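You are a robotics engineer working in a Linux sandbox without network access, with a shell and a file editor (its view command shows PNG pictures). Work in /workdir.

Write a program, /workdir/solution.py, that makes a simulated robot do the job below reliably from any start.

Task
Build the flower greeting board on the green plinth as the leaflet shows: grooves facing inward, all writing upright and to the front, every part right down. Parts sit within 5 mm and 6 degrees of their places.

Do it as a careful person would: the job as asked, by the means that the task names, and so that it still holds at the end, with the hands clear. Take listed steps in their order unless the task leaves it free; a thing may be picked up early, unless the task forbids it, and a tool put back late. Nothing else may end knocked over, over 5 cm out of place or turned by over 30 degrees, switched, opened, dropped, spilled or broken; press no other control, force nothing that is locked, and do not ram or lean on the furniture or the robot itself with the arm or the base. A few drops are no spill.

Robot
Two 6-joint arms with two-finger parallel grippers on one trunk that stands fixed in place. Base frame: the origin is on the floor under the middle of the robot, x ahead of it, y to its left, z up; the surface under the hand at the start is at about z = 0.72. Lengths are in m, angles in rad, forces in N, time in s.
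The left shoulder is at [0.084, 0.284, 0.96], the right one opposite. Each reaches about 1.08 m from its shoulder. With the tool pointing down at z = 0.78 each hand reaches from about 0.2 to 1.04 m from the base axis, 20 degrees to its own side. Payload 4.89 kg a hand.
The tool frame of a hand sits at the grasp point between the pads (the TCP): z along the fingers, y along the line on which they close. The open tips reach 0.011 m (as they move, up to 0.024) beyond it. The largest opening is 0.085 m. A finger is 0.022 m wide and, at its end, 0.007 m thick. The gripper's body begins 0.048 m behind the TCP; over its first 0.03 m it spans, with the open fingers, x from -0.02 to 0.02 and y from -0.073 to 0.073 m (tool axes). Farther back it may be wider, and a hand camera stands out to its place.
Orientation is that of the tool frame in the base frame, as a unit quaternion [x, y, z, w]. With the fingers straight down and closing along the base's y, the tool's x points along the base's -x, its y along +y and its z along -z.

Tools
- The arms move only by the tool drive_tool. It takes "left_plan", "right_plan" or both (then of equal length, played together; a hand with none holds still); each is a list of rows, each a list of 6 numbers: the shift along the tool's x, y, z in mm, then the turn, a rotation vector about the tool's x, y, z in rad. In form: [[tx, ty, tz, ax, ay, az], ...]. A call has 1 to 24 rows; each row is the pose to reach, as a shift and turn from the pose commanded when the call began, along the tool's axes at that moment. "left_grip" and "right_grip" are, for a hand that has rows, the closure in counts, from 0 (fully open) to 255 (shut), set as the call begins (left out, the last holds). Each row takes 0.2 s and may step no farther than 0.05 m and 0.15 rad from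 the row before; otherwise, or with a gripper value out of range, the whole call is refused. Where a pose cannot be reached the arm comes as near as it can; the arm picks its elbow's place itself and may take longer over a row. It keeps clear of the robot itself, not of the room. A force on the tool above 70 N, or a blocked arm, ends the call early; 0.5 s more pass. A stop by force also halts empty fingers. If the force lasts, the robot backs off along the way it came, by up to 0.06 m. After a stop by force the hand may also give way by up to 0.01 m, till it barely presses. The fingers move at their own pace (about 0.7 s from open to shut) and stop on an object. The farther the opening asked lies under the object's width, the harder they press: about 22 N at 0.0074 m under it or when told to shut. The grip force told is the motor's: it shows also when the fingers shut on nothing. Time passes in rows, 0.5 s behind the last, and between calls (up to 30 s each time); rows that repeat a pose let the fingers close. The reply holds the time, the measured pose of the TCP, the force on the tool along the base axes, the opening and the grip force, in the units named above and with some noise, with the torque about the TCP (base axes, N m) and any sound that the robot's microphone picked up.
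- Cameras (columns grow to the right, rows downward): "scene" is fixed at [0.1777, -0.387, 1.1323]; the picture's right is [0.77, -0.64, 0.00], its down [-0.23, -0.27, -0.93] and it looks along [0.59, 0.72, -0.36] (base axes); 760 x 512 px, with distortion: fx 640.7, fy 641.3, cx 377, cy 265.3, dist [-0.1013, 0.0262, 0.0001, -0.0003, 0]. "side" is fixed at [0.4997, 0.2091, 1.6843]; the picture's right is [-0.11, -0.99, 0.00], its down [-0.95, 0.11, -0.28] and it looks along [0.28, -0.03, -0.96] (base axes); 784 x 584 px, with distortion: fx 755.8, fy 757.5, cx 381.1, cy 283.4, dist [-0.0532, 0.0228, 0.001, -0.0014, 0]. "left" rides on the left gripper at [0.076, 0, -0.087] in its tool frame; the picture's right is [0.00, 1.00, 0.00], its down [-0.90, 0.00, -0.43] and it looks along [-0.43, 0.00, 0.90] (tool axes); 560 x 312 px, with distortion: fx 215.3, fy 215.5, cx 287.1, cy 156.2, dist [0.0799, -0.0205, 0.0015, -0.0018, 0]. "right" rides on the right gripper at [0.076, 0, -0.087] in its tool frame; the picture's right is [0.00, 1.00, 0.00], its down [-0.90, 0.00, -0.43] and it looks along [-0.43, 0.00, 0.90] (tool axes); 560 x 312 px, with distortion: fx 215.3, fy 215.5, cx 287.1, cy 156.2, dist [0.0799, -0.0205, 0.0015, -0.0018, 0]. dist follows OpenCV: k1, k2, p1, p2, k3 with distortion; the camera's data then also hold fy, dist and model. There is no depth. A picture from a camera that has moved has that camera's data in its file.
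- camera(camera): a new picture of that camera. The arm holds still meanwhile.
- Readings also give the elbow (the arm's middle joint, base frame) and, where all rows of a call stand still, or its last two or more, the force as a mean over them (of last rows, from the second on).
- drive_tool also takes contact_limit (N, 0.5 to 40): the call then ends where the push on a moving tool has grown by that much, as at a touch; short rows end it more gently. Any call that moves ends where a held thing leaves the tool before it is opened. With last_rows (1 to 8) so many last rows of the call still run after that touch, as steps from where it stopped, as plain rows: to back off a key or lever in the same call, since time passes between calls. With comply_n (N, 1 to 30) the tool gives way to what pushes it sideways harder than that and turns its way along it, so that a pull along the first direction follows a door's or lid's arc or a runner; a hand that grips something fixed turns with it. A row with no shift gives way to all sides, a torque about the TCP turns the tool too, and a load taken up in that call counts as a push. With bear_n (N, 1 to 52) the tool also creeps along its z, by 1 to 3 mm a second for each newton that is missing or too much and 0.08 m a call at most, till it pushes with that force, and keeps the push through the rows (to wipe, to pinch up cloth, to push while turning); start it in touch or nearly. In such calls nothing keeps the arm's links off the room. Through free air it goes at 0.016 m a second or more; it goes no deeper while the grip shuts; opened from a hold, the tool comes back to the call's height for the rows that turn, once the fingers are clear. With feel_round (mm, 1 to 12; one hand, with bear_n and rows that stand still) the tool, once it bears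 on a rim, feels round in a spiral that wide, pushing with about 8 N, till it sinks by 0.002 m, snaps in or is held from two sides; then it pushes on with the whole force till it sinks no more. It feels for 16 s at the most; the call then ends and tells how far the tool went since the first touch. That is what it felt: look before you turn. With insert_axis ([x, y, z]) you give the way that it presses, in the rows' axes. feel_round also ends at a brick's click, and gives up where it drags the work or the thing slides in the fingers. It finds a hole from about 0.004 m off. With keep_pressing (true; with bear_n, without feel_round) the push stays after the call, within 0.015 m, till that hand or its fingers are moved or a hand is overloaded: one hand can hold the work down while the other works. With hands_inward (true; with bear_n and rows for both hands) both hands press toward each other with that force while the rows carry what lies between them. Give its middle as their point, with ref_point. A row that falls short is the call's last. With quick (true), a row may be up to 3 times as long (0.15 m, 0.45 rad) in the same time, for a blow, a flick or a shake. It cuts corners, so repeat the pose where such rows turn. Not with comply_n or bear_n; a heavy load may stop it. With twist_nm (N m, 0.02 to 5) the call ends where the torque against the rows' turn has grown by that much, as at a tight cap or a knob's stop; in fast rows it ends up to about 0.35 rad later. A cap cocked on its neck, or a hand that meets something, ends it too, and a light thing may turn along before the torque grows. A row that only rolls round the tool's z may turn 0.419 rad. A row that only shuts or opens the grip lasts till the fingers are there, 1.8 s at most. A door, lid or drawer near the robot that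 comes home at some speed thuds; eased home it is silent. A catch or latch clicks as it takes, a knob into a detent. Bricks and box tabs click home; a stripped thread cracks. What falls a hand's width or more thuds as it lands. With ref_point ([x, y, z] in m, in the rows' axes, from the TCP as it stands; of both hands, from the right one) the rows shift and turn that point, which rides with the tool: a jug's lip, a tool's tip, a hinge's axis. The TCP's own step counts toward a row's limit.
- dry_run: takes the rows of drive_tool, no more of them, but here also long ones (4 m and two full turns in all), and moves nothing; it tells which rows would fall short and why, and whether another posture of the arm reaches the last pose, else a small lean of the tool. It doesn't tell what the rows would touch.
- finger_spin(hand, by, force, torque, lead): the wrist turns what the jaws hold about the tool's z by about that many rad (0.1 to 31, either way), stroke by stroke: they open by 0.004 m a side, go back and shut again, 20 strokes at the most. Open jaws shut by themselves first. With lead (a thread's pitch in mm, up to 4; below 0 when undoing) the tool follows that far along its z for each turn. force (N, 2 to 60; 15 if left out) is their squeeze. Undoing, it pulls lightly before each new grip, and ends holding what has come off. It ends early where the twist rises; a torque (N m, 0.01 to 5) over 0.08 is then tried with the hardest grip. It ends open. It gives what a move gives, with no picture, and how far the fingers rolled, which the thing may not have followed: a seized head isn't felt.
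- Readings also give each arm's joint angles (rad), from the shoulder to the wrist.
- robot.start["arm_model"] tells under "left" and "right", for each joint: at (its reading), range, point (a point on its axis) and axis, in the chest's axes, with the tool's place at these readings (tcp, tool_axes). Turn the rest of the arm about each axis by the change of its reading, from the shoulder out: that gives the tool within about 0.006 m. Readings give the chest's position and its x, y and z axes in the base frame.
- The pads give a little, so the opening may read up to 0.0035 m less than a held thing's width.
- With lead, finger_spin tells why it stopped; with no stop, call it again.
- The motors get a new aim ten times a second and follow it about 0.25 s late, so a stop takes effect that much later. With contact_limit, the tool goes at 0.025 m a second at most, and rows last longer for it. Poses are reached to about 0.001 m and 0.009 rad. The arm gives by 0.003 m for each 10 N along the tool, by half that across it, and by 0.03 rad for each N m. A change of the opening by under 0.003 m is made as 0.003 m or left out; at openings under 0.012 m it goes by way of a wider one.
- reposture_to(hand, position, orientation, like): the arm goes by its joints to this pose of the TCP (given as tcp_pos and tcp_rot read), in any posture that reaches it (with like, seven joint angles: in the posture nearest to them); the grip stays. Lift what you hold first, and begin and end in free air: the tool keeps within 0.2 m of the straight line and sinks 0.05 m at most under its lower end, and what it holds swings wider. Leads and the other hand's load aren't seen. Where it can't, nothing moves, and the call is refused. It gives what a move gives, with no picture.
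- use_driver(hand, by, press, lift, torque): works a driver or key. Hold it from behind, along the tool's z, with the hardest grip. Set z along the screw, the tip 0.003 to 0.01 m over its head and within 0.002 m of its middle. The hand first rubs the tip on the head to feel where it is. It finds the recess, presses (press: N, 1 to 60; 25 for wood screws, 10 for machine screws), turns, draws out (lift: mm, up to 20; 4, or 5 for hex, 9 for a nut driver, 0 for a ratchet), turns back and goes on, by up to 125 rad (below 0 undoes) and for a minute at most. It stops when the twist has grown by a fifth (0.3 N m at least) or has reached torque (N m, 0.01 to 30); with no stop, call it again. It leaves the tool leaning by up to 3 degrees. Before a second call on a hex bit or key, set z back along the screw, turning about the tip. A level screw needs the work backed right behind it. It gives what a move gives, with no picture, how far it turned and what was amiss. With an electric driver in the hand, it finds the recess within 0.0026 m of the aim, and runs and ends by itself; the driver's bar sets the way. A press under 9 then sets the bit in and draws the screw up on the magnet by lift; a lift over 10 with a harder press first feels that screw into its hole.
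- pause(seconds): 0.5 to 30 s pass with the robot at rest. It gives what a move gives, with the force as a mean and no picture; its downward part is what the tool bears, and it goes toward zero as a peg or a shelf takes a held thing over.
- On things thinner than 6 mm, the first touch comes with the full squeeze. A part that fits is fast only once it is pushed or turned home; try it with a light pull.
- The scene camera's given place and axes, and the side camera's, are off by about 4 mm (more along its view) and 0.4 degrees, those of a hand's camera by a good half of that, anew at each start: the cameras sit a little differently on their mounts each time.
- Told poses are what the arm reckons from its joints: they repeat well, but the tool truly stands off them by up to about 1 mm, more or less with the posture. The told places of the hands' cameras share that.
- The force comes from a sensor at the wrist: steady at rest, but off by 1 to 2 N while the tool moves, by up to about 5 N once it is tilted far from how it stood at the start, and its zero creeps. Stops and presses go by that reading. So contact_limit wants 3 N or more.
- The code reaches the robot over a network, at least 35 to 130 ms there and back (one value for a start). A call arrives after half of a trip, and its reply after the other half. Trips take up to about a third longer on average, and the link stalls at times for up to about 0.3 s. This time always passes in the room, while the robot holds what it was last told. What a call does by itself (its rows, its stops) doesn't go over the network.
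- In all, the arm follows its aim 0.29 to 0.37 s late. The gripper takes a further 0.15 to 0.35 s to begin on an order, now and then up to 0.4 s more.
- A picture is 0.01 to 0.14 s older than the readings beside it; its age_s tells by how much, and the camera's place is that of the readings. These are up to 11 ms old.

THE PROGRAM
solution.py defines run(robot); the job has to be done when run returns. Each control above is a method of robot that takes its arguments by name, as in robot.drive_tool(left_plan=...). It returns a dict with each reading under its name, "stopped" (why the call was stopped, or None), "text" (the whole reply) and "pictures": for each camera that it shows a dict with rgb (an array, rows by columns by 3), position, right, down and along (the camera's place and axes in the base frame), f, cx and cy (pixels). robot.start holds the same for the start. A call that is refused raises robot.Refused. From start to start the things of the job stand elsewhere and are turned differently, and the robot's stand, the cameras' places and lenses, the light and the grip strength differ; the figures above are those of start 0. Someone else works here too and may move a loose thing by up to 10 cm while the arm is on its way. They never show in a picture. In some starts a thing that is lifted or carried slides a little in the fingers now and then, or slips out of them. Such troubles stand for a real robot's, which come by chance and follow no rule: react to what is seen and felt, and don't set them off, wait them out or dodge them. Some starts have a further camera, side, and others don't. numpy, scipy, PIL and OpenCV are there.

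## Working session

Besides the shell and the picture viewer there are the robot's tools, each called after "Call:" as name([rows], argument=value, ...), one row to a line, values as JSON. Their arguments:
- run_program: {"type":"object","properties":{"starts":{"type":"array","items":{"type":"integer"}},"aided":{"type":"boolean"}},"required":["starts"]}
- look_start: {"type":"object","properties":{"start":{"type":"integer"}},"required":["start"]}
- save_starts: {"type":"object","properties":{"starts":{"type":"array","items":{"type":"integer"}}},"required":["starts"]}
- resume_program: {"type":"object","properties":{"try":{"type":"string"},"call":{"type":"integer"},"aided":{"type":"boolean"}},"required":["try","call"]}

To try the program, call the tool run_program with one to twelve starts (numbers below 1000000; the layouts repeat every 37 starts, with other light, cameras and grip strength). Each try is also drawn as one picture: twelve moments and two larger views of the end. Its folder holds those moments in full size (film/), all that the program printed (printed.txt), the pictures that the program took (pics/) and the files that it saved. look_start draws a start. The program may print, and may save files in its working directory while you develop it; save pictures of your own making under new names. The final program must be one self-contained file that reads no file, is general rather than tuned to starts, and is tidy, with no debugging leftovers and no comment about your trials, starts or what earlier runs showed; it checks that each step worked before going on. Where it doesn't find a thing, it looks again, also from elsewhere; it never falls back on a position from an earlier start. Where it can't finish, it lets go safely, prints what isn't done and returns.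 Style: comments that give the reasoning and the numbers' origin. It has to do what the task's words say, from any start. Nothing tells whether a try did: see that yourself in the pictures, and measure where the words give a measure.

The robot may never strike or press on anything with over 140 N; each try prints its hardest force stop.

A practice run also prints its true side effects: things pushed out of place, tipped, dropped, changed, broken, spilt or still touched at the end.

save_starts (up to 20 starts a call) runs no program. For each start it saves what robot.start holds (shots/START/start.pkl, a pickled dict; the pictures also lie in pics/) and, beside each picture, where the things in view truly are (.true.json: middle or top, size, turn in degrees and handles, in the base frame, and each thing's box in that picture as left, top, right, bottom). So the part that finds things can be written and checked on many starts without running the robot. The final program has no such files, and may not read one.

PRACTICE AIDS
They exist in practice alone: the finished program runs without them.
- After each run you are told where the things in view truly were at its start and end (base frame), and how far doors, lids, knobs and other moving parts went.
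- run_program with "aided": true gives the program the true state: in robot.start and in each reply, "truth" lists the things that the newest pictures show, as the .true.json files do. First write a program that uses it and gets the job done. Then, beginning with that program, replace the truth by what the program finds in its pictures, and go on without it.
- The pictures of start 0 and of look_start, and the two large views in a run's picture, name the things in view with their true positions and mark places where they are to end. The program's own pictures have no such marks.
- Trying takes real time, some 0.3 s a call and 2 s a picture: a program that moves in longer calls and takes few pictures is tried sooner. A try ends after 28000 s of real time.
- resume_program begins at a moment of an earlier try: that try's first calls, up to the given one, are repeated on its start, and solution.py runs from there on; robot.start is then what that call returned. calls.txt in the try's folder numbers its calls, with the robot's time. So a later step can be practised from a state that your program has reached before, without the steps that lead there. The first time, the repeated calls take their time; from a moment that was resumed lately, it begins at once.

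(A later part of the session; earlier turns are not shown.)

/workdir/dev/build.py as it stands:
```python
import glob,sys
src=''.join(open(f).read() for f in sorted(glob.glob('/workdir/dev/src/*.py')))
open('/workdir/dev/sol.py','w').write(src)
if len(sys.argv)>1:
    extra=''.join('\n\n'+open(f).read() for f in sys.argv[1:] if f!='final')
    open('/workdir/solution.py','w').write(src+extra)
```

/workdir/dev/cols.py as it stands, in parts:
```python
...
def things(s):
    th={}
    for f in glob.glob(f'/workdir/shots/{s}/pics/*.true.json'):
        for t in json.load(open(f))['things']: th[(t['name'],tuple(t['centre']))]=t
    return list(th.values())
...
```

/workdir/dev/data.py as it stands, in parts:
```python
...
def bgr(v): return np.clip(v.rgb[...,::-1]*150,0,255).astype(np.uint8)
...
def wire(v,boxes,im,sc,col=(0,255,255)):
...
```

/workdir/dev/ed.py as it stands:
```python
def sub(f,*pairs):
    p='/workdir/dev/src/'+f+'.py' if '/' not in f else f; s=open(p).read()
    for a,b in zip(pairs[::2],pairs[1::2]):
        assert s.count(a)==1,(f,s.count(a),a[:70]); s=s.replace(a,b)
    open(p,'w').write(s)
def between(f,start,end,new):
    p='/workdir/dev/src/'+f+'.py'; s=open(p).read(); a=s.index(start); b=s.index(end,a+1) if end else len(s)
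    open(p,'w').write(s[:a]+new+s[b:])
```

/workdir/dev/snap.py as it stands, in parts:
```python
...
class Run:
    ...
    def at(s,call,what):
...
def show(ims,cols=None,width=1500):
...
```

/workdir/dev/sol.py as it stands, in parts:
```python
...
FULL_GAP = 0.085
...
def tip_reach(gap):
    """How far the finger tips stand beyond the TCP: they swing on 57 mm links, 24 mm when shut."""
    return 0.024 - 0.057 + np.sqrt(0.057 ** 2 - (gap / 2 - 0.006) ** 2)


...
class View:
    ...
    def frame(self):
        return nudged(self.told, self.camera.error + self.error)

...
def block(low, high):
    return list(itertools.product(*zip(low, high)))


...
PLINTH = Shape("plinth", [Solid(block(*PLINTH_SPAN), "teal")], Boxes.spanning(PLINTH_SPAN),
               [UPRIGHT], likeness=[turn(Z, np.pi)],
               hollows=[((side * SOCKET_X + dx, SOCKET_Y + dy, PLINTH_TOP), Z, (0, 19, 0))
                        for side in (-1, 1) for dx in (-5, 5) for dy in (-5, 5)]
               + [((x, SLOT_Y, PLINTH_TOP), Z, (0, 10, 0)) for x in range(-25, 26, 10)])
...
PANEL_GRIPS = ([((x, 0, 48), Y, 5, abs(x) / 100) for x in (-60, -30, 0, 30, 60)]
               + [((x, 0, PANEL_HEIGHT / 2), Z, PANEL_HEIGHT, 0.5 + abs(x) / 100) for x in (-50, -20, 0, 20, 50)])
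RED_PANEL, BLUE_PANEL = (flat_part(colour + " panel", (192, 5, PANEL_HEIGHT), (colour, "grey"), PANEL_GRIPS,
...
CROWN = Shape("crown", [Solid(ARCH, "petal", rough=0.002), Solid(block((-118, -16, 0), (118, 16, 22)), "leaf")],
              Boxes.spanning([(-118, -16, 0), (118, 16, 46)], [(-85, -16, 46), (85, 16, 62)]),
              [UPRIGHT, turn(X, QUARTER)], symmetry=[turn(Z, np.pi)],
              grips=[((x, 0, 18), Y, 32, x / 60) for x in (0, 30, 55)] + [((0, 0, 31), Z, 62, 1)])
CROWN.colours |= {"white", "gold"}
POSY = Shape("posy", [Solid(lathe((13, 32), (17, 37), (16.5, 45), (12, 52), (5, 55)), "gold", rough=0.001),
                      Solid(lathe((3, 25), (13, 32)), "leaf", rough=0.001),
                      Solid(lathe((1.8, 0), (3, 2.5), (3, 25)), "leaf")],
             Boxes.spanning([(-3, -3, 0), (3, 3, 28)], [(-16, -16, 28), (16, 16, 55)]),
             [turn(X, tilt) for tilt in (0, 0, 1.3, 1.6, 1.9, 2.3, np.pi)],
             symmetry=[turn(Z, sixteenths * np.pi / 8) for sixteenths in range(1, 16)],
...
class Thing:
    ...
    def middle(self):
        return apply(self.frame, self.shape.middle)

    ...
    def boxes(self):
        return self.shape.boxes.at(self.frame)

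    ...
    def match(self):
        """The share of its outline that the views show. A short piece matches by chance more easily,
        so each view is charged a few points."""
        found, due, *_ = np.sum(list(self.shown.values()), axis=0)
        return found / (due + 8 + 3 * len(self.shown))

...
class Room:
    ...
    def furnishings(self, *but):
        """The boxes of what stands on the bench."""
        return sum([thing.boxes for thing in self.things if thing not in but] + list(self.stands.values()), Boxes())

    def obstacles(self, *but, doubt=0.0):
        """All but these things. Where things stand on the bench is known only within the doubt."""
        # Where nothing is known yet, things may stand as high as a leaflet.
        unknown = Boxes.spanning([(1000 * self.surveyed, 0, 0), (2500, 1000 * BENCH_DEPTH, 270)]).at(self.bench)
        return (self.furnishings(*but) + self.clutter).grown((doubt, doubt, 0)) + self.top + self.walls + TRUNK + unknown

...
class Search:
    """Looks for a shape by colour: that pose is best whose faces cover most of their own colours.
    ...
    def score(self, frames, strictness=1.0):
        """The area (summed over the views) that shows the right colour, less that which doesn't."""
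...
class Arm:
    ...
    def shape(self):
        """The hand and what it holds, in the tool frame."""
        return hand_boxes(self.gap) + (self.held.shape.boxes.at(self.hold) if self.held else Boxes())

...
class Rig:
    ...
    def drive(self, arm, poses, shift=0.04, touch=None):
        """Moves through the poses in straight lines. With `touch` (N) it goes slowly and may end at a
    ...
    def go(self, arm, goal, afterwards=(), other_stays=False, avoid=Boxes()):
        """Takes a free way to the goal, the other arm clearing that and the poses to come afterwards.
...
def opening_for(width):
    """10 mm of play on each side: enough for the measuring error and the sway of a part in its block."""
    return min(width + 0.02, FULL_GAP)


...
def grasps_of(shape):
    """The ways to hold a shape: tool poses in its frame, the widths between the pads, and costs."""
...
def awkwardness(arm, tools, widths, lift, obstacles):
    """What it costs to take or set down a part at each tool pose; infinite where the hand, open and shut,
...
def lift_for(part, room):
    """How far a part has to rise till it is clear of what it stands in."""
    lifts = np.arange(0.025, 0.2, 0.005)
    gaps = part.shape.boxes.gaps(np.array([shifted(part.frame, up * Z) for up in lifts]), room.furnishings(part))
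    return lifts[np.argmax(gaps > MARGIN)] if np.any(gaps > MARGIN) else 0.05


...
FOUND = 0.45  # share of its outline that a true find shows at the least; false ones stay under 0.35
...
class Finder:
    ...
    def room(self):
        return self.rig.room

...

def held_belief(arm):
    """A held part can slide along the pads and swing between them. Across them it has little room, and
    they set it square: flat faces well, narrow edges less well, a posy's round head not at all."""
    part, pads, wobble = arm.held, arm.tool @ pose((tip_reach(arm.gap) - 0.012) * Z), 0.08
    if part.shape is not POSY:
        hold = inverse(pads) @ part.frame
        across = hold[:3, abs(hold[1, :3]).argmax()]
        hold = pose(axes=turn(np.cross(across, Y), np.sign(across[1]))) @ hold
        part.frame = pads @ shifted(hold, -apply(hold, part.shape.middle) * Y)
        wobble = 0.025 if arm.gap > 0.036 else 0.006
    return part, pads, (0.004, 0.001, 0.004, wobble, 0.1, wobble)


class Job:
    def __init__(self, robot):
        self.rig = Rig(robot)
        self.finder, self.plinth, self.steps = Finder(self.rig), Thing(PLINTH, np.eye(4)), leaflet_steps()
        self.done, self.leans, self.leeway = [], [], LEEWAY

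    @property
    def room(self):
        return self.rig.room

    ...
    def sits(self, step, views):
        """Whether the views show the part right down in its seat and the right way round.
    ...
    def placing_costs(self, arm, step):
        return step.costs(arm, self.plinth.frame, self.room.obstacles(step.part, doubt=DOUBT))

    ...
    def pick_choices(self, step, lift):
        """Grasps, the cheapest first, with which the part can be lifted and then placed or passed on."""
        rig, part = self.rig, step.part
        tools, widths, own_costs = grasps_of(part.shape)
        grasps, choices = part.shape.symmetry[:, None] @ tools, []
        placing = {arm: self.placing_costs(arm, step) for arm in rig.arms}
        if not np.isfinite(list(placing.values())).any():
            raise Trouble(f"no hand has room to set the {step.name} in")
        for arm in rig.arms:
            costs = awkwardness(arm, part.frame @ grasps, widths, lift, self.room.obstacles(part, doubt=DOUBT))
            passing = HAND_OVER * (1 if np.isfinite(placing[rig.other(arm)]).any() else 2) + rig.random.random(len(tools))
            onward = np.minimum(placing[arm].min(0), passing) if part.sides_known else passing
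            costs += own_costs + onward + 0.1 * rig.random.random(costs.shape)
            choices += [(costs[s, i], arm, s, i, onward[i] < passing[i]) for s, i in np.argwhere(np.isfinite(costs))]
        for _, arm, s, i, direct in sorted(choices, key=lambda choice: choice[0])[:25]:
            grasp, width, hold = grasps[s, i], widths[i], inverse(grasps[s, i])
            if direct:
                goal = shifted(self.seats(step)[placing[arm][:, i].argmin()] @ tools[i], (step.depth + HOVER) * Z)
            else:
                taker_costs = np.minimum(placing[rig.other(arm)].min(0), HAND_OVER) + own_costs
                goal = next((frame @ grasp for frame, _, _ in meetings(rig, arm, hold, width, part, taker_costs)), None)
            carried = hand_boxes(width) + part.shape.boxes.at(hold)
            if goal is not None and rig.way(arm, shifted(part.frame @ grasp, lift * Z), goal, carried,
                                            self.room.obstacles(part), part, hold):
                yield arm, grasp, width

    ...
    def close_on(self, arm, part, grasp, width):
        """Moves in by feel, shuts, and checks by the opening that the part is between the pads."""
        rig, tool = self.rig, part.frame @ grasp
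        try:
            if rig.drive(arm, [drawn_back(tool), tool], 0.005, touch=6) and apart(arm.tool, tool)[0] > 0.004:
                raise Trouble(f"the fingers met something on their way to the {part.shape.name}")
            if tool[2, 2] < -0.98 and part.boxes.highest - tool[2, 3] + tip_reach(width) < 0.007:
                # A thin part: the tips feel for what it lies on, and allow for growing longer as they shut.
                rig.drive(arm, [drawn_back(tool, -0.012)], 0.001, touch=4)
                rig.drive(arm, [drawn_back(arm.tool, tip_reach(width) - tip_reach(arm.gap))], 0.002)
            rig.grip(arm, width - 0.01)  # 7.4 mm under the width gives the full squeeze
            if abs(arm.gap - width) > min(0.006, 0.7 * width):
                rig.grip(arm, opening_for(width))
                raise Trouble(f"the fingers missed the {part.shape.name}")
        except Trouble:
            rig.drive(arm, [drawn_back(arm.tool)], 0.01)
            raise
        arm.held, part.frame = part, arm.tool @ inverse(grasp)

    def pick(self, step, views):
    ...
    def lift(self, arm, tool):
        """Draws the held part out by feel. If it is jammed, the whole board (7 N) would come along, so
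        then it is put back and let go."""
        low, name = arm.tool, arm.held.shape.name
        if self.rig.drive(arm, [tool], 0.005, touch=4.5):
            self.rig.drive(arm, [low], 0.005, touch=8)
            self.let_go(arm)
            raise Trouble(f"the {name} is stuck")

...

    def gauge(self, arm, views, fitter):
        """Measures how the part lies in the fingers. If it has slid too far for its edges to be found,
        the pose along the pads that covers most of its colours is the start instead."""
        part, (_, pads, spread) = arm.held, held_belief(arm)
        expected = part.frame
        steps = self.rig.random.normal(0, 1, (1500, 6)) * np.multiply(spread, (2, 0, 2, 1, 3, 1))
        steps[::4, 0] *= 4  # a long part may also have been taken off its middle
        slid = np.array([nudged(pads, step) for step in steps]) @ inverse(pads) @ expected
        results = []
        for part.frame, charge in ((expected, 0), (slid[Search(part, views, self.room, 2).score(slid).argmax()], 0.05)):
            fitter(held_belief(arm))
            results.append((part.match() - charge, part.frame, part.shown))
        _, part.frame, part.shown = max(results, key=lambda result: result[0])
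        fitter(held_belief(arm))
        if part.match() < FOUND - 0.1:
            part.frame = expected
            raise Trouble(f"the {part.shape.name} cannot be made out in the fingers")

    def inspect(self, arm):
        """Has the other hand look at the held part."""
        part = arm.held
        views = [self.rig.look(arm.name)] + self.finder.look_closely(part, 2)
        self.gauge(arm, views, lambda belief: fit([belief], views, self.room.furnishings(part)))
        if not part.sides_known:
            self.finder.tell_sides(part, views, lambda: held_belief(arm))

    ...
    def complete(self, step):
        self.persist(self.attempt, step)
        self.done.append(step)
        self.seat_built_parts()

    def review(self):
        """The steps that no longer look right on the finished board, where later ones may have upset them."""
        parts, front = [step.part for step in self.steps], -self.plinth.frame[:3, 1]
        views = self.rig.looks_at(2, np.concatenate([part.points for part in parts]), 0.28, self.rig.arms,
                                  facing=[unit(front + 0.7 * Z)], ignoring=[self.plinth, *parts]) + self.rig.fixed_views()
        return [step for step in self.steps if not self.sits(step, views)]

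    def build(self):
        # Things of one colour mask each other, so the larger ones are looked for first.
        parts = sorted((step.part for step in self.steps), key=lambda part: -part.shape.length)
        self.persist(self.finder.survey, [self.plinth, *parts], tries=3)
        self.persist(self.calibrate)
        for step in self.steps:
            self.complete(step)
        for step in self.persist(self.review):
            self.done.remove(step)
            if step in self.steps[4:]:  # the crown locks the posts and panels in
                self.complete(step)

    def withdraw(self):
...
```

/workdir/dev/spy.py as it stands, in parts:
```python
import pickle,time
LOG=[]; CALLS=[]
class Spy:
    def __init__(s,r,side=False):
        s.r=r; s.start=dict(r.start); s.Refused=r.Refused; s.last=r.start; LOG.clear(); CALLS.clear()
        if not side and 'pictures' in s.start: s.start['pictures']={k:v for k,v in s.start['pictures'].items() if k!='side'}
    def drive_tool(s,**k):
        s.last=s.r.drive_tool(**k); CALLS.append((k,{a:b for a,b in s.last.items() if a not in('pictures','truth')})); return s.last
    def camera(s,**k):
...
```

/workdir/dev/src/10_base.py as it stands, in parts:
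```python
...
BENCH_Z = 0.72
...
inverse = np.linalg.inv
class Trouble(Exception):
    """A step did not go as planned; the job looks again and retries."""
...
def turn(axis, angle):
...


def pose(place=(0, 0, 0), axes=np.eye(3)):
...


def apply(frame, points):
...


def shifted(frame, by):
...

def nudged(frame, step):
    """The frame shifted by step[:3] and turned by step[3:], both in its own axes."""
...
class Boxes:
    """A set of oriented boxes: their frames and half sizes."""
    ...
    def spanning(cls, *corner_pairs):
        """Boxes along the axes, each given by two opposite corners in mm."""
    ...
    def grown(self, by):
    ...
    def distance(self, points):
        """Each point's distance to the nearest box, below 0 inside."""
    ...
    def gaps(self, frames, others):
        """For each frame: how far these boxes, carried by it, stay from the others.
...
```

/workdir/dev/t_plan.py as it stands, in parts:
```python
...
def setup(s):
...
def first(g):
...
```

Call:
run_program(starts=[29,35,8,23], aided=true)

```text
start 29: the program ran to its end; ended at 730 s after 373 calls; force stops 0; side effects: none; picture: runs/016_start29/film.png
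truly, at the start (base frame, m): green plinth middle [0.797, 0.325, 0.734], turned 96.0 degrees; red lettered panel middle [0.618, 0.455, 0.759], turned -90.0 degrees; blue lettered panel middle [0.682, 0.455, 0.759], turned -90.0 degrees; gold grooved post middle [0.735, 0.035, 0.812], turned -180.0 degrees; yellow posy middle [0.828, 0.116, 0.748], turned 124.0 degrees; gold grooved post middle [0.735, -0.045, 0.812], turned -180.0 degrees; yellow posy middle [0.782, -0.023, 0.748], turned 47.0 degrees; pink flower crown middle [0.64, 0.201, 0.751], turned -98.0 degrees; white name card middle [0.62, -0.005, 0.745], turned -90.0 degrees; narrow pink petal cup middle [0.695, -0.142, 0.749], turned -90.0 degrees; sleeve with two leaves middle [0.695, -0.225, 0.747], turned -90.0 degrees; stem with a brass nut middle [0.777, -0.142, 0.772], turned -90.0 degrees; wide red petal cup middle [0.777, -0.23, 0.747], turned -90.0 degrees; pale green calyx middle [0.695, -0.312, 0.738], turned -90.0 degrees
truly, at the end (base frame, m): green plinth middle [0.762, 0.322, 0.734], turned 86.0 degrees; red lettered panel middle [0.743, 0.323, 0.781], turned 86.0 degrees; blue lettered panel middle [0.742, 0.323, 0.847], turned 86.0 degrees; gold grooved post middle [0.749, 0.423, 0.812], turned -94.0 degrees; yellow posy middle [0.828, 0.116, 0.748], turned 124.0 degrees; gold grooved post middle [0.735, 0.223, 0.812], turned 86.0 degrees; yellow posy middle [0.782, -0.023, 0.748], turned 47.0 degrees; pink flower crown middle [0.666, 0.201, 0.736], turned -83.0 degrees; white name card middle [0.62, -0.005, 0.745], turned -90.0 degrees
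the crown slipped out of the left hand; trying again
no hand can take the crown where it is; trying again
no hand can take the crown where it is; trying again
no hand can take the crown where it is; trying again
no hand can take the crown where it is; trying again
no hand can take the crown where it is; trying again
no hand can take the crown where it is; trying again
no hand can take the crown where it is; trying again
Stopped: no hand can take the crown where it is.
Not done: crown, left posy, right posy, name card.

start 35: the program ran to its end; ended at 1130 s after 538 calls; force stops 0; side effects: none; picture: runs/016_start35/film.png
truly, at the start (base frame, m): green plinth middle [0.589, -0.532, 0.734], turned 50.0 degrees; red lettered panel middle [0.653, -0.221, 0.759], turned -135.0 degrees; blue lettered panel middle [0.698, -0.266, 0.759], turned -135.0 degrees; gold grooved post middle [0.439, -0.601, 0.812], turned 135.0 degrees; yellow posy middle [0.458, -0.51, 0.748], turned 28.0 degrees; gold grooved post middle [0.382, -0.657, 0.812], turned 135.0 degrees; yellow posy middle [0.246, -0.624, 0.748], turned -43.0 degrees; pink flower crown middle [0.47, -0.371, 0.751], turned 50.0 degrees; white name card middle [0.329, -0.548, 0.745], turned -135.0 degrees; narrow pink petal cup middle [0.285, -0.698, 0.749], turned -135.0 degrees; stem with a brass nut middle [0.343, -0.756, 0.772], turned -135.0 degrees; sleeve with two leaves middle [0.227, -0.757, 0.747], turned -135.0 degrees; wide red petal cup middle [0.281, -0.818, 0.747], turned -135.0 degrees
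truly, at the end (base frame, m): green plinth middle [0.589, -0.532, 0.734], turned 50.0 degrees; red lettered panel middle [0.574, -0.52, 0.781], turned 50.0 degrees; blue lettered panel middle [0.573, -0.519, 0.847], turned 50.0 degrees; gold grooved post middle [0.509, -0.596, 0.812], turned 50.0 degrees; yellow posy middle [0.667, -0.483, 0.756], turned -104.0 degrees; gold grooved post middle [0.638, -0.443, 0.812], turned -130.0 degrees; yellow posy middle [0.554, -0.618, 0.756], turned -54.0 degrees; pink flower crown middle [0.574, -0.519, 0.914], turned -130.0 degrees; white name card middle [0.612, -0.551, 0.758], turned -130.0 degrees; flower board leaflet middle [0.841, -0.56, 0.853], turned -135.0 degrees
no hand can take the name card where it is; trying again
no hold suits the name card; trying again
no hold suits the name card; trying again
The board is built.

start 8: the program ran to its end; ended at 767 s after 407 calls; force stops 0; side effects: none; picture: runs/016_start8/film.png
truly, at the start (base frame, m): green plinth middle [0.81, 0.113, 0.734], turned -87.0 degrees; red lettered panel middle [0.618, 0.355, 0.759], turned -90.0 degrees; blue lettered panel middle [0.682, 0.355, 0.759], turned -90.0 degrees; gold grooved post middle [0.735, -0.065, 0.812], turned -180.0 degrees; yellow posy middle [0.688, 0.031, 0.748], turned 45.0 degrees; gold grooved post middle [0.735, -0.145, 0.812], turned -180.0 degrees; yellow posy middle [0.624, -0.247, 0.748], turned -7.0 degrees; pink flower crown middle [0.6, 0.097, 0.751], turned -82.0 degrees; white name card middle [0.62, -0.105, 0.745], turned -90.0 degrees; narrow pink petal cup middle [0.695, -0.242, 0.749], turned -90.0 degrees; sleeve with two leaves middle [0.695, -0.325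, 0.747], turned -90.0 degrees; stem with a brass nut middle [0.777, -0.242, 0.772], turned -90.0 degrees; pale green calyx middle [0.695, -0.412, 0.738], turned -90.0 degrees; wide red petal cup middle [0.777, -0.33, 0.747], turned -90.0 degrees
truly, at the end (base frame, m): green plinth middle [0.81, 0.113, 0.734], turned -87.0 degrees; red lettered panel middle [0.83, 0.113, 0.781], turned -87.0 degrees; blue lettered panel middle [0.83, 0.114, 0.847], turned -87.0 degrees; gold grooved post middle [0.825, 0.214, 0.812], turned -87.0 degrees; yellow posy middle [0.777, 0.199, 0.756], turned 10.0 degrees; gold grooved post middle [0.835, 0.014, 0.812], turned 93.0 degrees; yellow posy middle [0.786, 0.024, 0.756], turned -22.0 degrees; pink flower crown middle [0.829, 0.114, 0.914], turned -87.0 degrees; white name card middle [0.779, 0.111, 0.758], turned -87.0 degrees; narrow pink petal cup middle [0.695, -0.242, 0.749], turned -90.0 degrees; sleeve with two leaves middle [0.695, -0.325, 0.747], turned -90.0 degrees; stem with a brass nut middle [0.777, -0.242, 0.772], turned -90.0 degrees
the post is stuck; trying again
the post is stuck; trying again
Not done: red panel.

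start 23: the program ran to its end; ended at 1027 s after 493 calls; force stops 0; side effects: none; picture: runs/016_start23/film.png
truly, at the start (base frame, m): green plinth middle [0.656, -0.453, 0.734], turned 59.0 degrees; red lettered panel middle [0.653, -0.221, 0.759], turned -135.0 degrees; blue lettered panel middle [0.698, -0.266, 0.759], turned -135.0 degrees; gold grooved post middle [0.439, -0.601, 0.812], turned 135.0 degrees; yellow posy middle [0.415, -0.537, 0.748], turned 114.0 degrees; gold grooved post middle [0.382, -0.657, 0.812], turned 135.0 degrees; yellow posy middle [0.522, -0.593, 0.748], turned 177.0 degrees; pink flower crown middle [0.444, -0.413, 0.751], turned -133.0 degrees; white name card middle [0.329, -0.548, 0.745], turned -135.0 degrees; narrow pink petal cup middle [0.285, -0.698, 0.749], turned -135.0 degrees; stem with a brass nut middle [0.343, -0.756, 0.772], turned -135.0 degrees; sleeve with two leaves middle [0.227, -0.757, 0.747], turned -135.0 degrees; wide red petal cup middle [0.281, -0.818, 0.747], turned -135.0 degrees
truly, at the end (base frame, m): green plinth middle [0.656, -0.453, 0.734], turned 59.0 degrees; red lettered panel middle [0.639, -0.443, 0.781], turned 58.0 degrees; blue lettered panel middle [0.639, -0.442, 0.847], turned 59.0 degrees; gold grooved post middle [0.586, -0.528, 0.812], turned 58.0 degrees; yellow posy middle [0.634, -0.543, 0.756], turned 34.0 degrees; gold grooved post middle [0.691, -0.357, 0.812], turned -121.0 degrees; yellow posy middle [0.725, -0.393, 0.756], turned -93.0 degrees; pink flower crown middle [0.639, -0.443, 0.914], turned -121.0 degrees; white name card middle [0.682, -0.469, 0.758], turned -121.0 degrees; flower board leaflet middle [0.819, -0.581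, 0.853], turned -136.0 degrees
no hand can take the name card where it is; trying again
no hold suits the name card; trying again
The board is built.
```

```bash
cd /workdir/runs; grep -h "END\|pushed\|BUG\|review" 016_start*/debug.txt | cut -c1-200; echo; awk '/STEP crown/{f=1} f' 016_start29/debug.txt | cut -c1-170 | head -14; echo; grep -B3 -A2 "stuck" 016_start8/debug.txt | cut -c1-170 | head -20; tail -10 016_start8/debug.txt | cut -c1-170
```

```text
 491 1018s review []
 493 1027s END cpu 236 rss 583
  72  190s  pushed [-0.0 35.0 -0.0 0.0 0.0 -210.0] got [-0.9 36.2 -0.1 1.0 -0.5 -167.6]
 373  730s END cpu 131 rss 415
 535 1118s review []
 538 1130s END cpu 253 rss 646
 405  759s review ['red panel']
 407  767s END cpu 129 rss 620

 231  470s STEP crown
 239  478s  posts ['[-100.4 20.2]', '[100.4 20.4]'] ['err[0.5 -0.9 0.5] ya', 'err[-0.1 -0.6 0.5] y'] pl 0.89
 245  488s  recognise crown True 0.79 ri110/135 ri195/204 le80/131 e20/26 err[-0.4 -0.0 -1.1] yaw 0.3 tilt 1.4/0
 245  488s  found crown True 3 err[-0.4 -0.0 -1.1] yaw 0.3 tilt 1.4/0
 255  509s  closed left gap 32.0 tcp [3 -0 40] z [-0.13 0.00 -0.99] look  sc77/81 ri72/82 le93/104 si10/14 e38/50 err[-0.7 0.1 -1.1] yaw 0.3 tilt 1.5/0
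 257  512s  ! drive the crown slipped out of the left hand
 258  515s STEP crown
 267  532s  posts ['[-99.9 19.8]', '[100.8 19.6]'] ['err[0.4 -1.3 0.5] ya', 'err[-0.2 -1.4 0.6] y'] pl 0.85
 280  553s  recognise crown True 0.69 ri119/139 le151/207 le91/159 e20/29 err[-1.6 -1.3 0.9] yaw 179.8 tilt 88.6/90
 280  553s  found crown True 3 err[-1.6 -1.3 0.9] yaw 179.8 tilt 88.6/90
 280  553s  ! pick no hand can take the crown where it is
 281  559s STEP crown
 290  573s  posts ['[-100.6 20.2]', '[100.9 20.1]'] ['err[0.2 -1.8 0.5] ya', 'err[-0.5 -1.4 0.5] y'] pl 0.86
 297  585s  recognise crown True 0.76 le146/170 le171/203 le93/151 e20/29 err[-1.9 -1.3 1.2] yaw 179.9 tilt 88.4/90

  61  154s  found post True 3 err[0.4 -0.4 0.6] yaw -3.9 tilt 0.2/0
  70  173s  closed left gap 18.0 tcp [0 0 165] z [0.00 -0.00 -1.00] look /82 ri71/73 sc80/80 ri37/40 le46/48 e0/0 err[0.1 -0.8 1.4] yaw -3.8 tilt 0.1/0
  71  174s   felt 4.5 short [-0.1 -0.3 -29.5] F [-0.7, 0.5, 3.3]
  74  181s  ! lift the post is stuck
  76  188s STEP left post
  83  202s  recognise post True 0.90 le79/85 ri85/85 ri71/73 e0/0 err[-0.8 -0.7 1.2] yaw 176.6 tilt 0.2/0
--
  83  202s  found post True 3 err[-0.8 -0.7 1.2] yaw -3.4 tilt 0.2/0
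  92  221s  closed left gap 18.4 tcp [0 0 165] z [0.00 -0.00 -1.00] look /82 ri70/72 sc80/80 ri36/39 le46/47 e0/0 err[-0.6 -0.2 0.7] yaw -1.1 tilt 0.2/0
  93  222s   felt 4.5 short [0.3 0.3 -36.3] F [0.1, 0.0, 4.1]
  96  228s  ! lift the post is stuck
  98  235s STEP left post
 105  250s  recognise post True 0.85 le69/82 ri77/83 ri71/73 e0/0 err[-0.6 -0.7 0.9] yaw -0.3 tilt 0.1/0
 405  759s  sits left post True 0.80 le26/26 le23/23 sc19/20 si15/15 e0/0 [-0.3 -0.2 -0.1 -2.0 -0.2 12.0] [0.00 0.00 0.00 -0.69]
 405  759s  sits right post True 0.76 le25/25 le52/58 si4/4 e0/0 [-0.1 -0.2 0.0 -0.4 2.1 -12.8] [0.00 -0.50 0.00 0.00]
 405  759s  sits red panel False 0.00  e0/0 [0.0 0.0 0.0 0.0 -0.0 0.3] [1.27 0.00 0.98 0.00]
 405  759s  sits blue panel True 0.82 le41/43 le36/37 sc5/6 si25/25 e0/0 [0.0 -0.3 -1.4 -0.7 -0.1 4.1] [0.97 0.00 0.44 0.00]
 405  759s  sits crown True 0.81 le127/156 le145/180 sc51/62 si153/167 e48/66 [0.1 0.5 1.3 35.2 -0.3 1.7] None
 405  759s  sits left posy True 0.76 le27/29 le21/27 sc26/27 si19/20 e0/0 [-0.1 -0.2 1.0 0.1 -1.8 0.6] None
 405  759s  sits right posy True 0.70 le27/29 le28/30 e0/0 [0.2 -0.1 0.2 -2.8 0.7 -0.7] None
 405  759s  sits name card True 0.78 le27/27 le25/25 sc10/10 si7/7 e22/22 [0.2 -0.5 0.1 29.6 -3.6 -3.8] [0.25 0.00 -0.56 0.00]
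 405  759s review ['red panel']
 407  767s END cpu 129 rss 620
```

```bash
cd /workdir/runs; awk '/STEP name card/{f=1} f' 016_start35/debug.txt | grep -v "sits\|found" | cut -c1-130 | head -50
```

```text
 366  774s STEP name card
 378  813s  recognise name card True 0.67 le20/30 ri27/31 ri25/30 e5/14 err[-0.3 0.1 0.1] yaw -180.0 tilt 0.2/0
 381  822s  ! pick no hand can take the name card where it is
 383  841s STEP name card
 391  855s  recognise name card True 0.65 le19/32 ri22/26 ri28/32 e12/24 err[0.0 0.1 0.1] yaw 180.0 tilt 0.2/0
 391  855s   sides name card [0.14 0.18 -0.22 -0.19]
 393  858s   sides name card [0.19 0.27 -0.19 -0.46]
 395  860s   sides name card [0.38 0.20 -0.68 -0.20]
 404  880s  closed right gap 64.0 tcp [0 -2 34] z [0.00 0.56 -0.83] look 3 ri28/33 sc18/27 ri21/23 si14/15 e27/50 err[0.1 -0.2 -0.
 413  895s  gauge 0.58 ri24/28 si10/10 e0/0 slid [-0 1 -0 29 -0 -2] err[-0.6 0.4 3.4] yaw 179.5 tilt 1.6/1 | pl 0.78 e43/58
 415  900s   felt 6 short [-0.6 0.3 9.6] F [-1.3, 1.1, -0.2]
 420  902s  gauge 0.53 ri21/29 si10/10 e0/0 slid [-0 2 -1 44 0 -2] err[-1.2 1.1 2.2] yaw 180.0 tilt 2.7/2 | pl 0.80 e45/55
 427  918s  gauge 0.58 ri18/30 le23/32 le20/27 e0/0 slid [-0 -4 -4 -81 -3 7] err[-0.3 -0.9 0.4] yaw -179.0 tilt 80.5/81 | pl 0.80 
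 427  918s  handed right -> right
 435  928s  gauge 0.66 ri30/30 si8/8 e0/0 slid [0 -4 -1 -86 3 -3] err[1.9 -1.2 -1.5] yaw 179.5 tilt 4.8/1 | pl 0.79 e47/58
 443  946s  gauge 0.65 ri21/25 le14/18 le14/17 e0/0 slid [0 5 2 126 -1 2] err[-0.0 -0.1 -0.4] yaw -179.4 tilt 18.5/19 | pl 0.79 e4
 443  946s  handed right -> right
 451  957s  gauge 0.51 ri21/31 si10/10 e0/0 slid [-0 1 -2 37 1 -4] err[-0.9 0.6 -2.6] yaw 179.7 tilt 1.8/3 | pl 0.79 e42/55
 459  975s  gauge 0.67 ri18/31 le24/34 le37/37 e0/0 slid [-1 1 -0 -22 4 -1] err[-0.7 0.1 0.2] yaw -179.9 tilt 57.5/58 | pl 0.79 e4
 459  975s  handed right -> right
 459  975s  ! attempt no hold suits the name card
 460  979s STEP name card
 468  989s  gauge 0.53 ri21/31 si11/11 e0/0 slid [1 2 -1 61 -4 2] err[0.0 0.2 -1.2] yaw -179.7 tilt 3.4/1 | pl 0.75 e40/55
 476 1008s  gauge 0.42 ri12/31 le13/32 le13/13 e0/0 slid [0 -3 1 -70 -1 -3] err[-0.3 0.8 0.4] yaw 179.8 tilt 27.6/27 | pl 0.75 e40
 476 1008s  handed right -> right
 484 1019s  gauge 0.55 ri23/31 si10/10 e0/0 slid [-0 2 -1 45 2 4] err[-0.7 -0.3 -2.1] yaw -180.0 tilt 2.4/0 | pl 0.80 e43/54
 491 1035s  gauge 0.69 ri27/34 le30/38 le17/19 e0/0 slid [-0 -1 -2 -30 3 -6] err[-0.4 -0.1 0.5] yaw 179.7 tilt 61.0/61 | pl 0.80 e
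 491 1035s  handed right -> right
 499 1045s  gauge 0.47 ri25/46 si11/13 e0/15 slid [1 22 -6 662 -4 5] err[-7.8 6.2 -10.2] yaw 179.9 tilt 37.9/0 | pl 0.75 e40/53
 507 1066s  gauge 0.61 ri10/32 le37/40 le18/19 e0/0 slid [0 -14 19 -695 -8 -0] err[0.0 0.7 0.7] yaw 179.9 tilt 39.5/38 | pl 0.75 e
 507 1066s  handed right -> right
 507 1066s  ! attempt no hold suits the name card
 509 1071s STEP name card
 518 1087s  gauge 0.61 ri28/33 si9/9 e0/0 slid [-0 0 -1 20 9 4] err[-0.0 -0.4 -0.2] yaw 179.4 tilt 1.3/2 | pl 0.80 e44/57
 527 1100s DONE name card err[-0.5 -0.6 -0.2] yaw 180.0 tilt 0.8/0 cpu 251
 535 1118s review []
 538 1130s END cpu 253 rss 646
```

```bash
cd /workdir/dev; cat > t_pick.py <<'EOF'
from snap import *
import time
def diag(job,step):
    rig,part=job.rig,step.part; lift=S.lift_for(part,job.room); print('lift',lift,'at',S.apply(S.inverse(job.room.bench),part.middle)*1e3, 'up',part.frame[2,:3])
    tools,widths,own=S.grasps_of(part.shape); grasps=part.shape.symmetry[:,None]@tools
    for arm in rig.arms:
        pl=job.placing_costs(arm,step)
        for nm,ob in (('all',job.room.obstacles(part,doubt=S.DOUBT)),('noclutter',job.room.furnishings(part).grown((.002,.002,0))+job.room.top),('top',job.room.top)):
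            c=S.awkwardness(arm,part.frame@grasps,widths,lift,ob); f=np.isfinite(c)
            print(arm.name,nm,'pickable',f.sum(),'widths',set(np.broadcast_to(widths,c.shape)[f].round(3).tolist()),'placeable',np.isfinite(pl.min(0)).sum(),'both',(f&np.isfinite(pl.min(0))).sum())
if __name__=='__main__':
    R=Run(sys.argv[1]); job,args=R.at(int(sys.argv[2]),'pick'); diag(job,args[0])
    ims=[]
    for v in args[1][:2]:
        v.rgb; im=cv2.resize(bgr(v),None,fx=1.3,fy=1.3); wire(v,job.room.furnishings(),im,1.3); wire(v,job.room.clutter,im,1.3,(255,0,255)); ims.append(im[::-1,::-1])
    show(ims)
EOF
python t_pick.py 016_start29 280
```

```text
lift 0.045000000000000005 at [390.35 114.39  16.94] up [-0.    1.    0.02]
left all pickable 0 widths set() placeable 26 both 0
left noclutter pickable 0 widths set() placeable 26 both 0
left top pickable 108 widths {0.062} placeable 26 both 0
right all pickable 0 widths set() placeable 0 both 0
right noclutter pickable 0 widths set() placeable 0 both 0
right top pickable 76 widths {0.062} placeable 0 both 0
```

View /workdir/v.png

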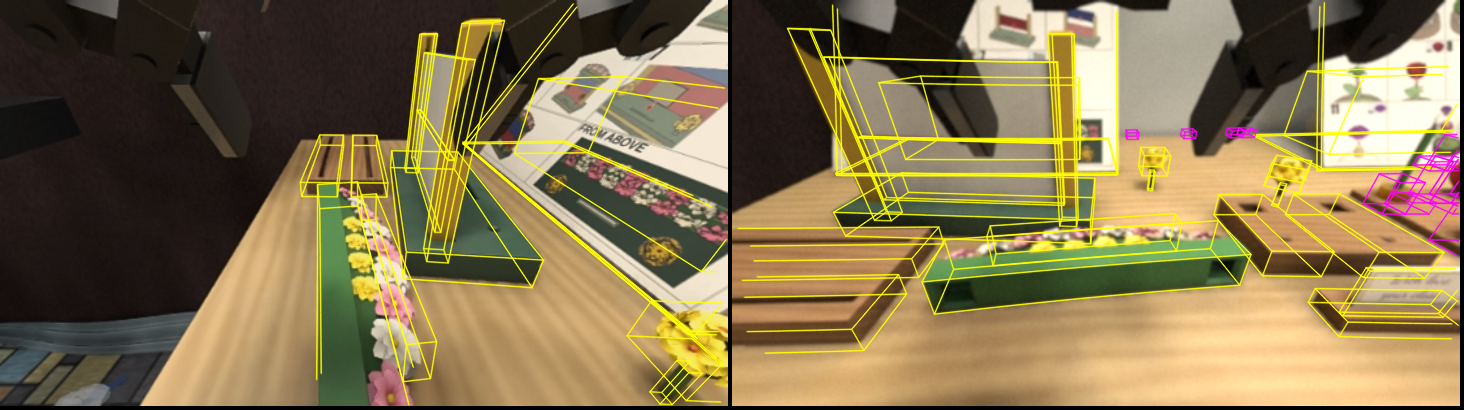

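```bash
cd /workdir/dev; cat > /tmp/e5.py <<'EOF'
from ed import *
sub('40_shapes','''grips=[((x, 0, 18), Y, 32, x / 60) for x in (0, 30, 55)] + [((0, 0, 31), Z, 62, 1)])''',
'''grips=[((x, 0, 18), Y, 32, x / 60) for x in (0, 30, 55, 80)]
              + [((x, 0, height / 2), Z, height, 1 + x / 60) for x, height in ((0, 62), (30, 60), (55, 57), (80, 52))])''',
'''              Boxes.spanning([(-118, -16, 0), (118, 16, 46)], [(-85, -16, 46), (85, 16, 62)]),''',
'''              Boxes.spanning(*([(-x, -16, 0), (x, 16, z)] for x, z in ((118, 46), (95, 54), (66, 58), (42, 62)))),''',
'for x in (-50, -20, 0, 20, 50)])','for x in range(-75, 76, 25)])')
sub('80_grasp','''    """10 mm of play on each side: enough for the measuring error and the sway of a part in its block."""
    return min(width + 0.02, FULL_GAP)''','''    """7 mm of play on each side: enough for the measuring error and the sway of a part in its block."""
    return min(width + 0.014, FULL_GAP)''')
between('90_job','def held_belief(arm):','class Job:','''def held_belief(arm, slack=1.0):
    """A held part can slide along the pads, most easily downward, and swing between them. Across them it has
    little room, and they set it square: flat faces well, narrow edges less well, a posy's round head not at all."""
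    part, pads, wobble = arm.held, arm.tool @ pose((tip_reach(arm.gap) - 0.012) * Z), 0.05
    pads = pads @ pose(axes=turn(Y, np.arctan2(pads[2, 0], pads[2, 2])))  # z as nearly up as it goes
    if part.shape is not POSY:
        hold = inverse(pads) @ part.frame
        across = hold[:3, abs(hold[1, :3]).argmax()]
        hold = pose(axes=turn(np.cross(across, Y), np.sign(across[1]))) @ hold
        part.frame = pads @ shifted(hold, -apply(hold, part.shape.middle) * Y)
        wobble = 0.025 if arm.gap > 0.036 else 0.006
    return part, pads, (0.0012 * slack, 0.001, 0.004, wobble, 0.025 * slack, wobble)


''')
between('90_job','    def gauge(self','    def inspect(self','''    def gauge(self, arm, views, fitter):
        """Measures how the part lies in the fingers. Some slides hardly show in the pictures, so it is taken
        to have moved little unless more fits clearly better. For the case that it has slid too far for its
        edges to be found, the pose along the pads that covers most of its colours is tried as well."""
        part, (_, pads, spread) = arm.held, held_belief(arm, 4)
        expected = part.frame
        steps = self.rig.random.normal(0, 1, (1500, 6)) * np.multiply(spread, (2, 0, 2, 1, 3, 1))
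        steps[::4, 0] *= 4  # a long part may also have been taken off its middle
        slid = np.array([nudged(pads, step) for step in steps]) @ inverse(pads) @ expected
        slid = slid[Search(part, views, self.room, 2).score(slid).argmax()]
        results = []
        for part.frame, slack, charge in ((expected, 1, 0), (expected, 4, 0.06), (slid, 4, 0.15)):
            fitter(held_belief(arm, slack))
            results.append((part.match() - charge, part.frame))
        _, part.frame = max(results, key=lambda result: result[0])
        fitter(held_belief(arm))
        if part.match() < FOUND - 0.1:
            part.frame = expected
            raise Trouble(f"the {part.shape.name} cannot be made out in the fingers")

''')
sub('90_job',
'''        for _, arm, s, i, direct in sorted(choices, key=lambda choice: choice[0])[:25]:
            grasp, width, hold = grasps[s, i], widths[i], inverse(grasps[s, i])
''','''        choices.sort(key=lambda choice: choice[0])
        for _ in range(25):
            if not choices:
                return
            _, arm, s, i, direct = choices[0]
            grasp, width, hold = grasps[s, i], widths[i], inverse(grasps[s, i])
            # Should this one fail, so would those that are much like it.
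            alike = ((np.linalg.norm(grasps[..., :3, :3] - grasp[:3, :3], axis=(2, 3)) < 0.3)
                     & (np.linalg.norm(grasps[..., :3, 3] - grasp[:3, 3], axis=2) < 0.02))
            choices = [choice for choice in choices if choice[1] is not arm or not alike[choice[2:4]]]
''',
'''        arm.held, part.frame = part, arm.tool @ inverse(grasp)
''','''        arm.held = part
        held_belief(arm)
''',
'''        """Draws the held part out by feel. If it is jammed, the whole board (7 N) would come along, so
        then it is put back and let go."""
        low, name = arm.tool, arm.held.shape.name
        if self.rig.drive(arm, [tool], 0.005, touch=4.5):
''','''        """Draws the held part out by feel. If it is jammed in the board, all of that (7 N) would come along,
        so then it is put back and let go. The kit's blocks are fixed and take more."""
        low, name = arm.tool, arm.held.shape.name
        in_board = PLINTH.boxes.at(self.plinth.frame).distance(np.r_[arm.held.middle[:2], BENCH_Z]) < 0
        if self.rig.drive(arm, [tool], 0.005, touch=4.5 if in_board else 15):
''',
'''        """The steps that no longer look right on the finished board, where later ones may have upset them."""
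''','''        """The steps that no longer look right on the finished board, where later ones may have upset them.
        The crown locks the posts and panels in, and sits only if they do."""
''',
'for step in self.steps if not self.sits(step, views)]','for step in self.steps[4:] if not self.sits(step, views)]',
'''            if step in self.steps[4:]:  # the crown locks the posts and panels in
                self.complete(step)
''','''            self.complete(step)
''')
EOF
PYTHONPATH=. python /tmp/e5.py; python build.py; cat t_gauge.py; cat > t_drop.py <<'EOF'
from t_plan import *
seed=int(sys.argv[1]); rng=np.random.default_rng(seed); t0=time.time()
for n in range(int(sys.argv[2])):
    s=int(rng.integers(37)); k=int(rng.choice(eval(sys.argv[3]) if len(sys.argv)>3 else range(8)))
    import io,contextlib
    with contextlib.redirect_stdout(io.StringIO()): job=setup(s)
    job.room.clutter=S.Boxes.spanning([(765,120,0),(950,250,100)]).at(job.room.bench)
    st=job.steps[k]; part=st.part
    if part not in job.room.things or s in(29,): continue
    for d in job.steps[:k]:
        d.part.frame=job.plinth.frame@d.seat
        if d.part not in job.room.things: job.room.things.append(d.part)
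    a,b=part.middle,(job.plinth.frame@st.seat)[:3,3]; others=job.room.furnishings(part)+job.room.clutter; sh=part.shape
    for _ in range(2000):
        R=S.turn(S.Z,rng.uniform(-np.pi,np.pi) if sh in(S.POST,S.POSY,S.CARD) else np.arctan2(*part.frame[1::-1,0])+rng.normal(0,.3)+np.pi*rng.integers(2))@sh.rests[rng.integers(2 if sh is S.POSY else 1,len(sh.rests))]
        p=a+(b-a)*rng.random()**2+rng.normal(0,.04,3); f=S.pose(p-R@sh.middle,R); f[2,3]=.72-(sh.corners@R[2]).min()
        if sh.boxes.gaps(f[None],others)[0]>0 and S.apply(S.inverse(job.room.bench),p)[:2].min()>.02: break
    else: continue
    part.frame=f; t=time.time(); lift=S.lift_for(part,job.room); c=first(job.pick_choices(st,lift)); why=''
    if c is None:
        tools,widths,own=S.grasps_of(sh); why=[int(np.isfinite(S.awkwardness(arm,f@sh.symmetry[:,None]@tools,widths,lift,ob)).sum()) for ob in(job.room.obstacles(part,doubt=S.DOUBT),job.room.top) for arm in job.rig.arms]
    print(s,st.name,'OK' if c else 'FAIL',why,(S.apply(S.inverse(job.room.bench),part.middle)*1e3).round(),'gap %.0f'%(1e3*sh.boxes.gaps(f[None],others)[0]),'%.0fs'%(time.time()-t),flush=True)
EOF
(timeout 500 python t_drop.py 1 80 > /tmp/a.txt 2>&1 &  timeout 500 python t_drop.py 2 80 > /tmp/b.txt 2>&1; wait); cat /tmp/a.txt /tmp/b.txt | grep " OK " | sed 's/left //;s/right //;s/red //;s/blue //' | awk '{print $2}' | sort | uniq -c;  cat /tmp/a.txt /tmp/b.txt | grep -v " OK "
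```

```text
# t_gauge.py RUN [maxcall]: recalibrate, then redo each gauge; part-minus-plinth error vs truth
from snap import *
R=Run(sys.argv[1]); out=[]; hi=int(sys.argv[2]) if len(sys.argv)>2 else 9999
for c,_ in R.list('gauge'):
    if c>hi: continue
    job,(arm,views)=R.at(c,'gauge'); st=[s for s in job.steps if s.part is arm.held][0]; b=job.plinth.frame
    leans=[(s.seat,.015) for s in job.steps[:2]] if st.between_posts else ()
    job.gauge(arm,views,lambda b:job.fit_with_board([b],views,leans))
    T=truths([R.truth(v) for v in views]); e=[min((th.middle-t['centre'] for sh,t in T if sh is th.shape),key=np.linalg.norm,default=np.zeros(3)) for th in(job.plinth,st.part)]
    s=np.sum(list(job.plinth.shown.values()),0)
    out.append('%s %.2f pl %.2f e%d/%d %s %s'%(st.name[-6:],st.part.match(),job.plinth.match(),*s[2:],np.round(e[0][:2]*1e3,1),np.round((e[1]-e[0])*1e3,1)))
print(sys.argv[1],*out,sep='\n ')
     23 crown
     14 name
     22 panel
     33 post
     33 posy
17 crown FAIL [0, 0, 108, 92] [393. 136.  16.] gap 1 1s
7 red panel FAIL [0, 0, 42, 0] [ 92. 192.   2.] gap 1 3s
4 left post FAIL [0, 0, 125, 105] [504. 230.   9.] gap 6 3s
5 left post FAIL [0, 0, 141, 145] [510. 164.   9.] gap 6 3s
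36 blue panel FAIL [0, 0, 42, 0] [ 76. 205.   2.] gap 7 3s
4 red panel FAIL [0, 0, 42, 0] [ 85. 207.   2.] gap 7 3s
19 red panel FAIL [0, 0, 42, 0] [122. 198.   2.] gap 5 3s
30 name card FAIL [0, 0, 6, 6] [521.  73.   1.] gap 6 4s
14 blue panel FAIL [0, 0, 42, 0] [ 96. 191.   2.] gap 2 2s
14 blue panel FAIL [0, 0, 42, 0] [ 90. 199.   2.] gap 8 3s
36 name card FAIL [0, 0, 6, 4] [324. 137.   1.] gap 2 5s
34 blue panel FAIL [0, 0, 42, 0] [ 90. 194.   2.] gap 4 2s
28 name card FAIL [0, 0, 48, 50] [515.  74.   1.] gap 3 5s
11 blue panel FAIL [0, 0, 42, 0] [ 90. 206.   2.] gap 4 2s
10 blue panel FAIL [0, 0, 0, 0] [ 82. 209.   2.] gap 9 3s
8 left post FAIL [0, 0, 129, 141] [515. 232.   9.] gap 0 3s
```

```bash
cd /workdir/dev; sed -i 's/^    job.gauge(arm,views/    [v.rgb for v in views]; job.gauge(arm,views/' t_gauge.py; (python t_gauge.py 016_start35 420 > /tmp/a.txt 2>&1 &  python t_gauge.py 016_start8 > /tmp/b.txt 2>&1; wait); cat /tmp/a.txt /tmp/b.txt
echo "INJECT=['red panel','left posy','name card']" > x_list.py; python build.py spy.py x_debug.py x_list.py x_inject.py
```

```text
016_start35
 t post 0.89 pl 0.91 e54/57 [-0.2 -0.6] [ 0.2 -0.1  1.6]
 t post 0.86 pl 0.89 e57/73 [-0.3 -0.6] [0.1 0.6 1. ]
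  panel 0.88 pl 0.87 e45/50 [-0.3 -1. ] [0.5 0.1 1.5]
  panel 0.88 pl 0.84 e38/43 [-0.3 -0.6] [0.4 0.3 1.3]
  panel 0.89 pl 0.85 e35/43 [-0.4 -0.6] [0.5 0.4 0.9]
 crown 0.78 pl 0.82 e16/20 [0.6 0.1] [0.1 0.7 0.2]
 crown 0.80 pl 0.85 e20/21 [ 0.2 -0.1] [0.3 0.  0.3]
 t posy 0.62 pl 0.80 e42/56 [-0.4 -0.5] [-0.1 -0.4  0.9]
 t posy 0.53 pl 0.81 e60/69 [-0.6 -0.7] [0.4 0.3 1.2]
 e card 0.59 pl 0.78 e43/58 [-0.2 -0.6] [-0.4  1.   3.6]
 e card 0.53 pl 0.80 e45/55 [-0.2 -0.6] [-1.1  1.7  2.6]
016_start8
 t post 0.85 pl 0.91 e68/75 [-0.9 -1.3] [0.5 1.2 1.5]
 t post 0.89 pl 0.89 e41/53 [-1.2 -0.7] [0.8 0.4 0.4]
  panel 0.91 pl 0.85 e49/69 [-0.9 -1.3] [ 0.1 -0.2  0.9]
  panel 0.86 pl 0.86 e38/46 [-1.3 -1.3] [1.2 0.6 0.6]
 crown 0.81 pl 0.78 e35/45 [-1.3 -1.7] [ 1.2  0.5 -0.6]
 t posy 0.61 pl 0.72 e29/34 [-1.2 -0.9] [0.4 0.6 0.5]
 t posy 0.63 pl 0.72 e32/34 [-1.2 -0.6] [0.6 0.4 0.7]
 t posy 0.66 pl 0.73 e32/35 [-1.2 -0.5] [1.  0.5 0.9]
 e card 0.71 pl 0.76 e55/63 [-1.1 -0.9] [0.  0.7 0.9]
```

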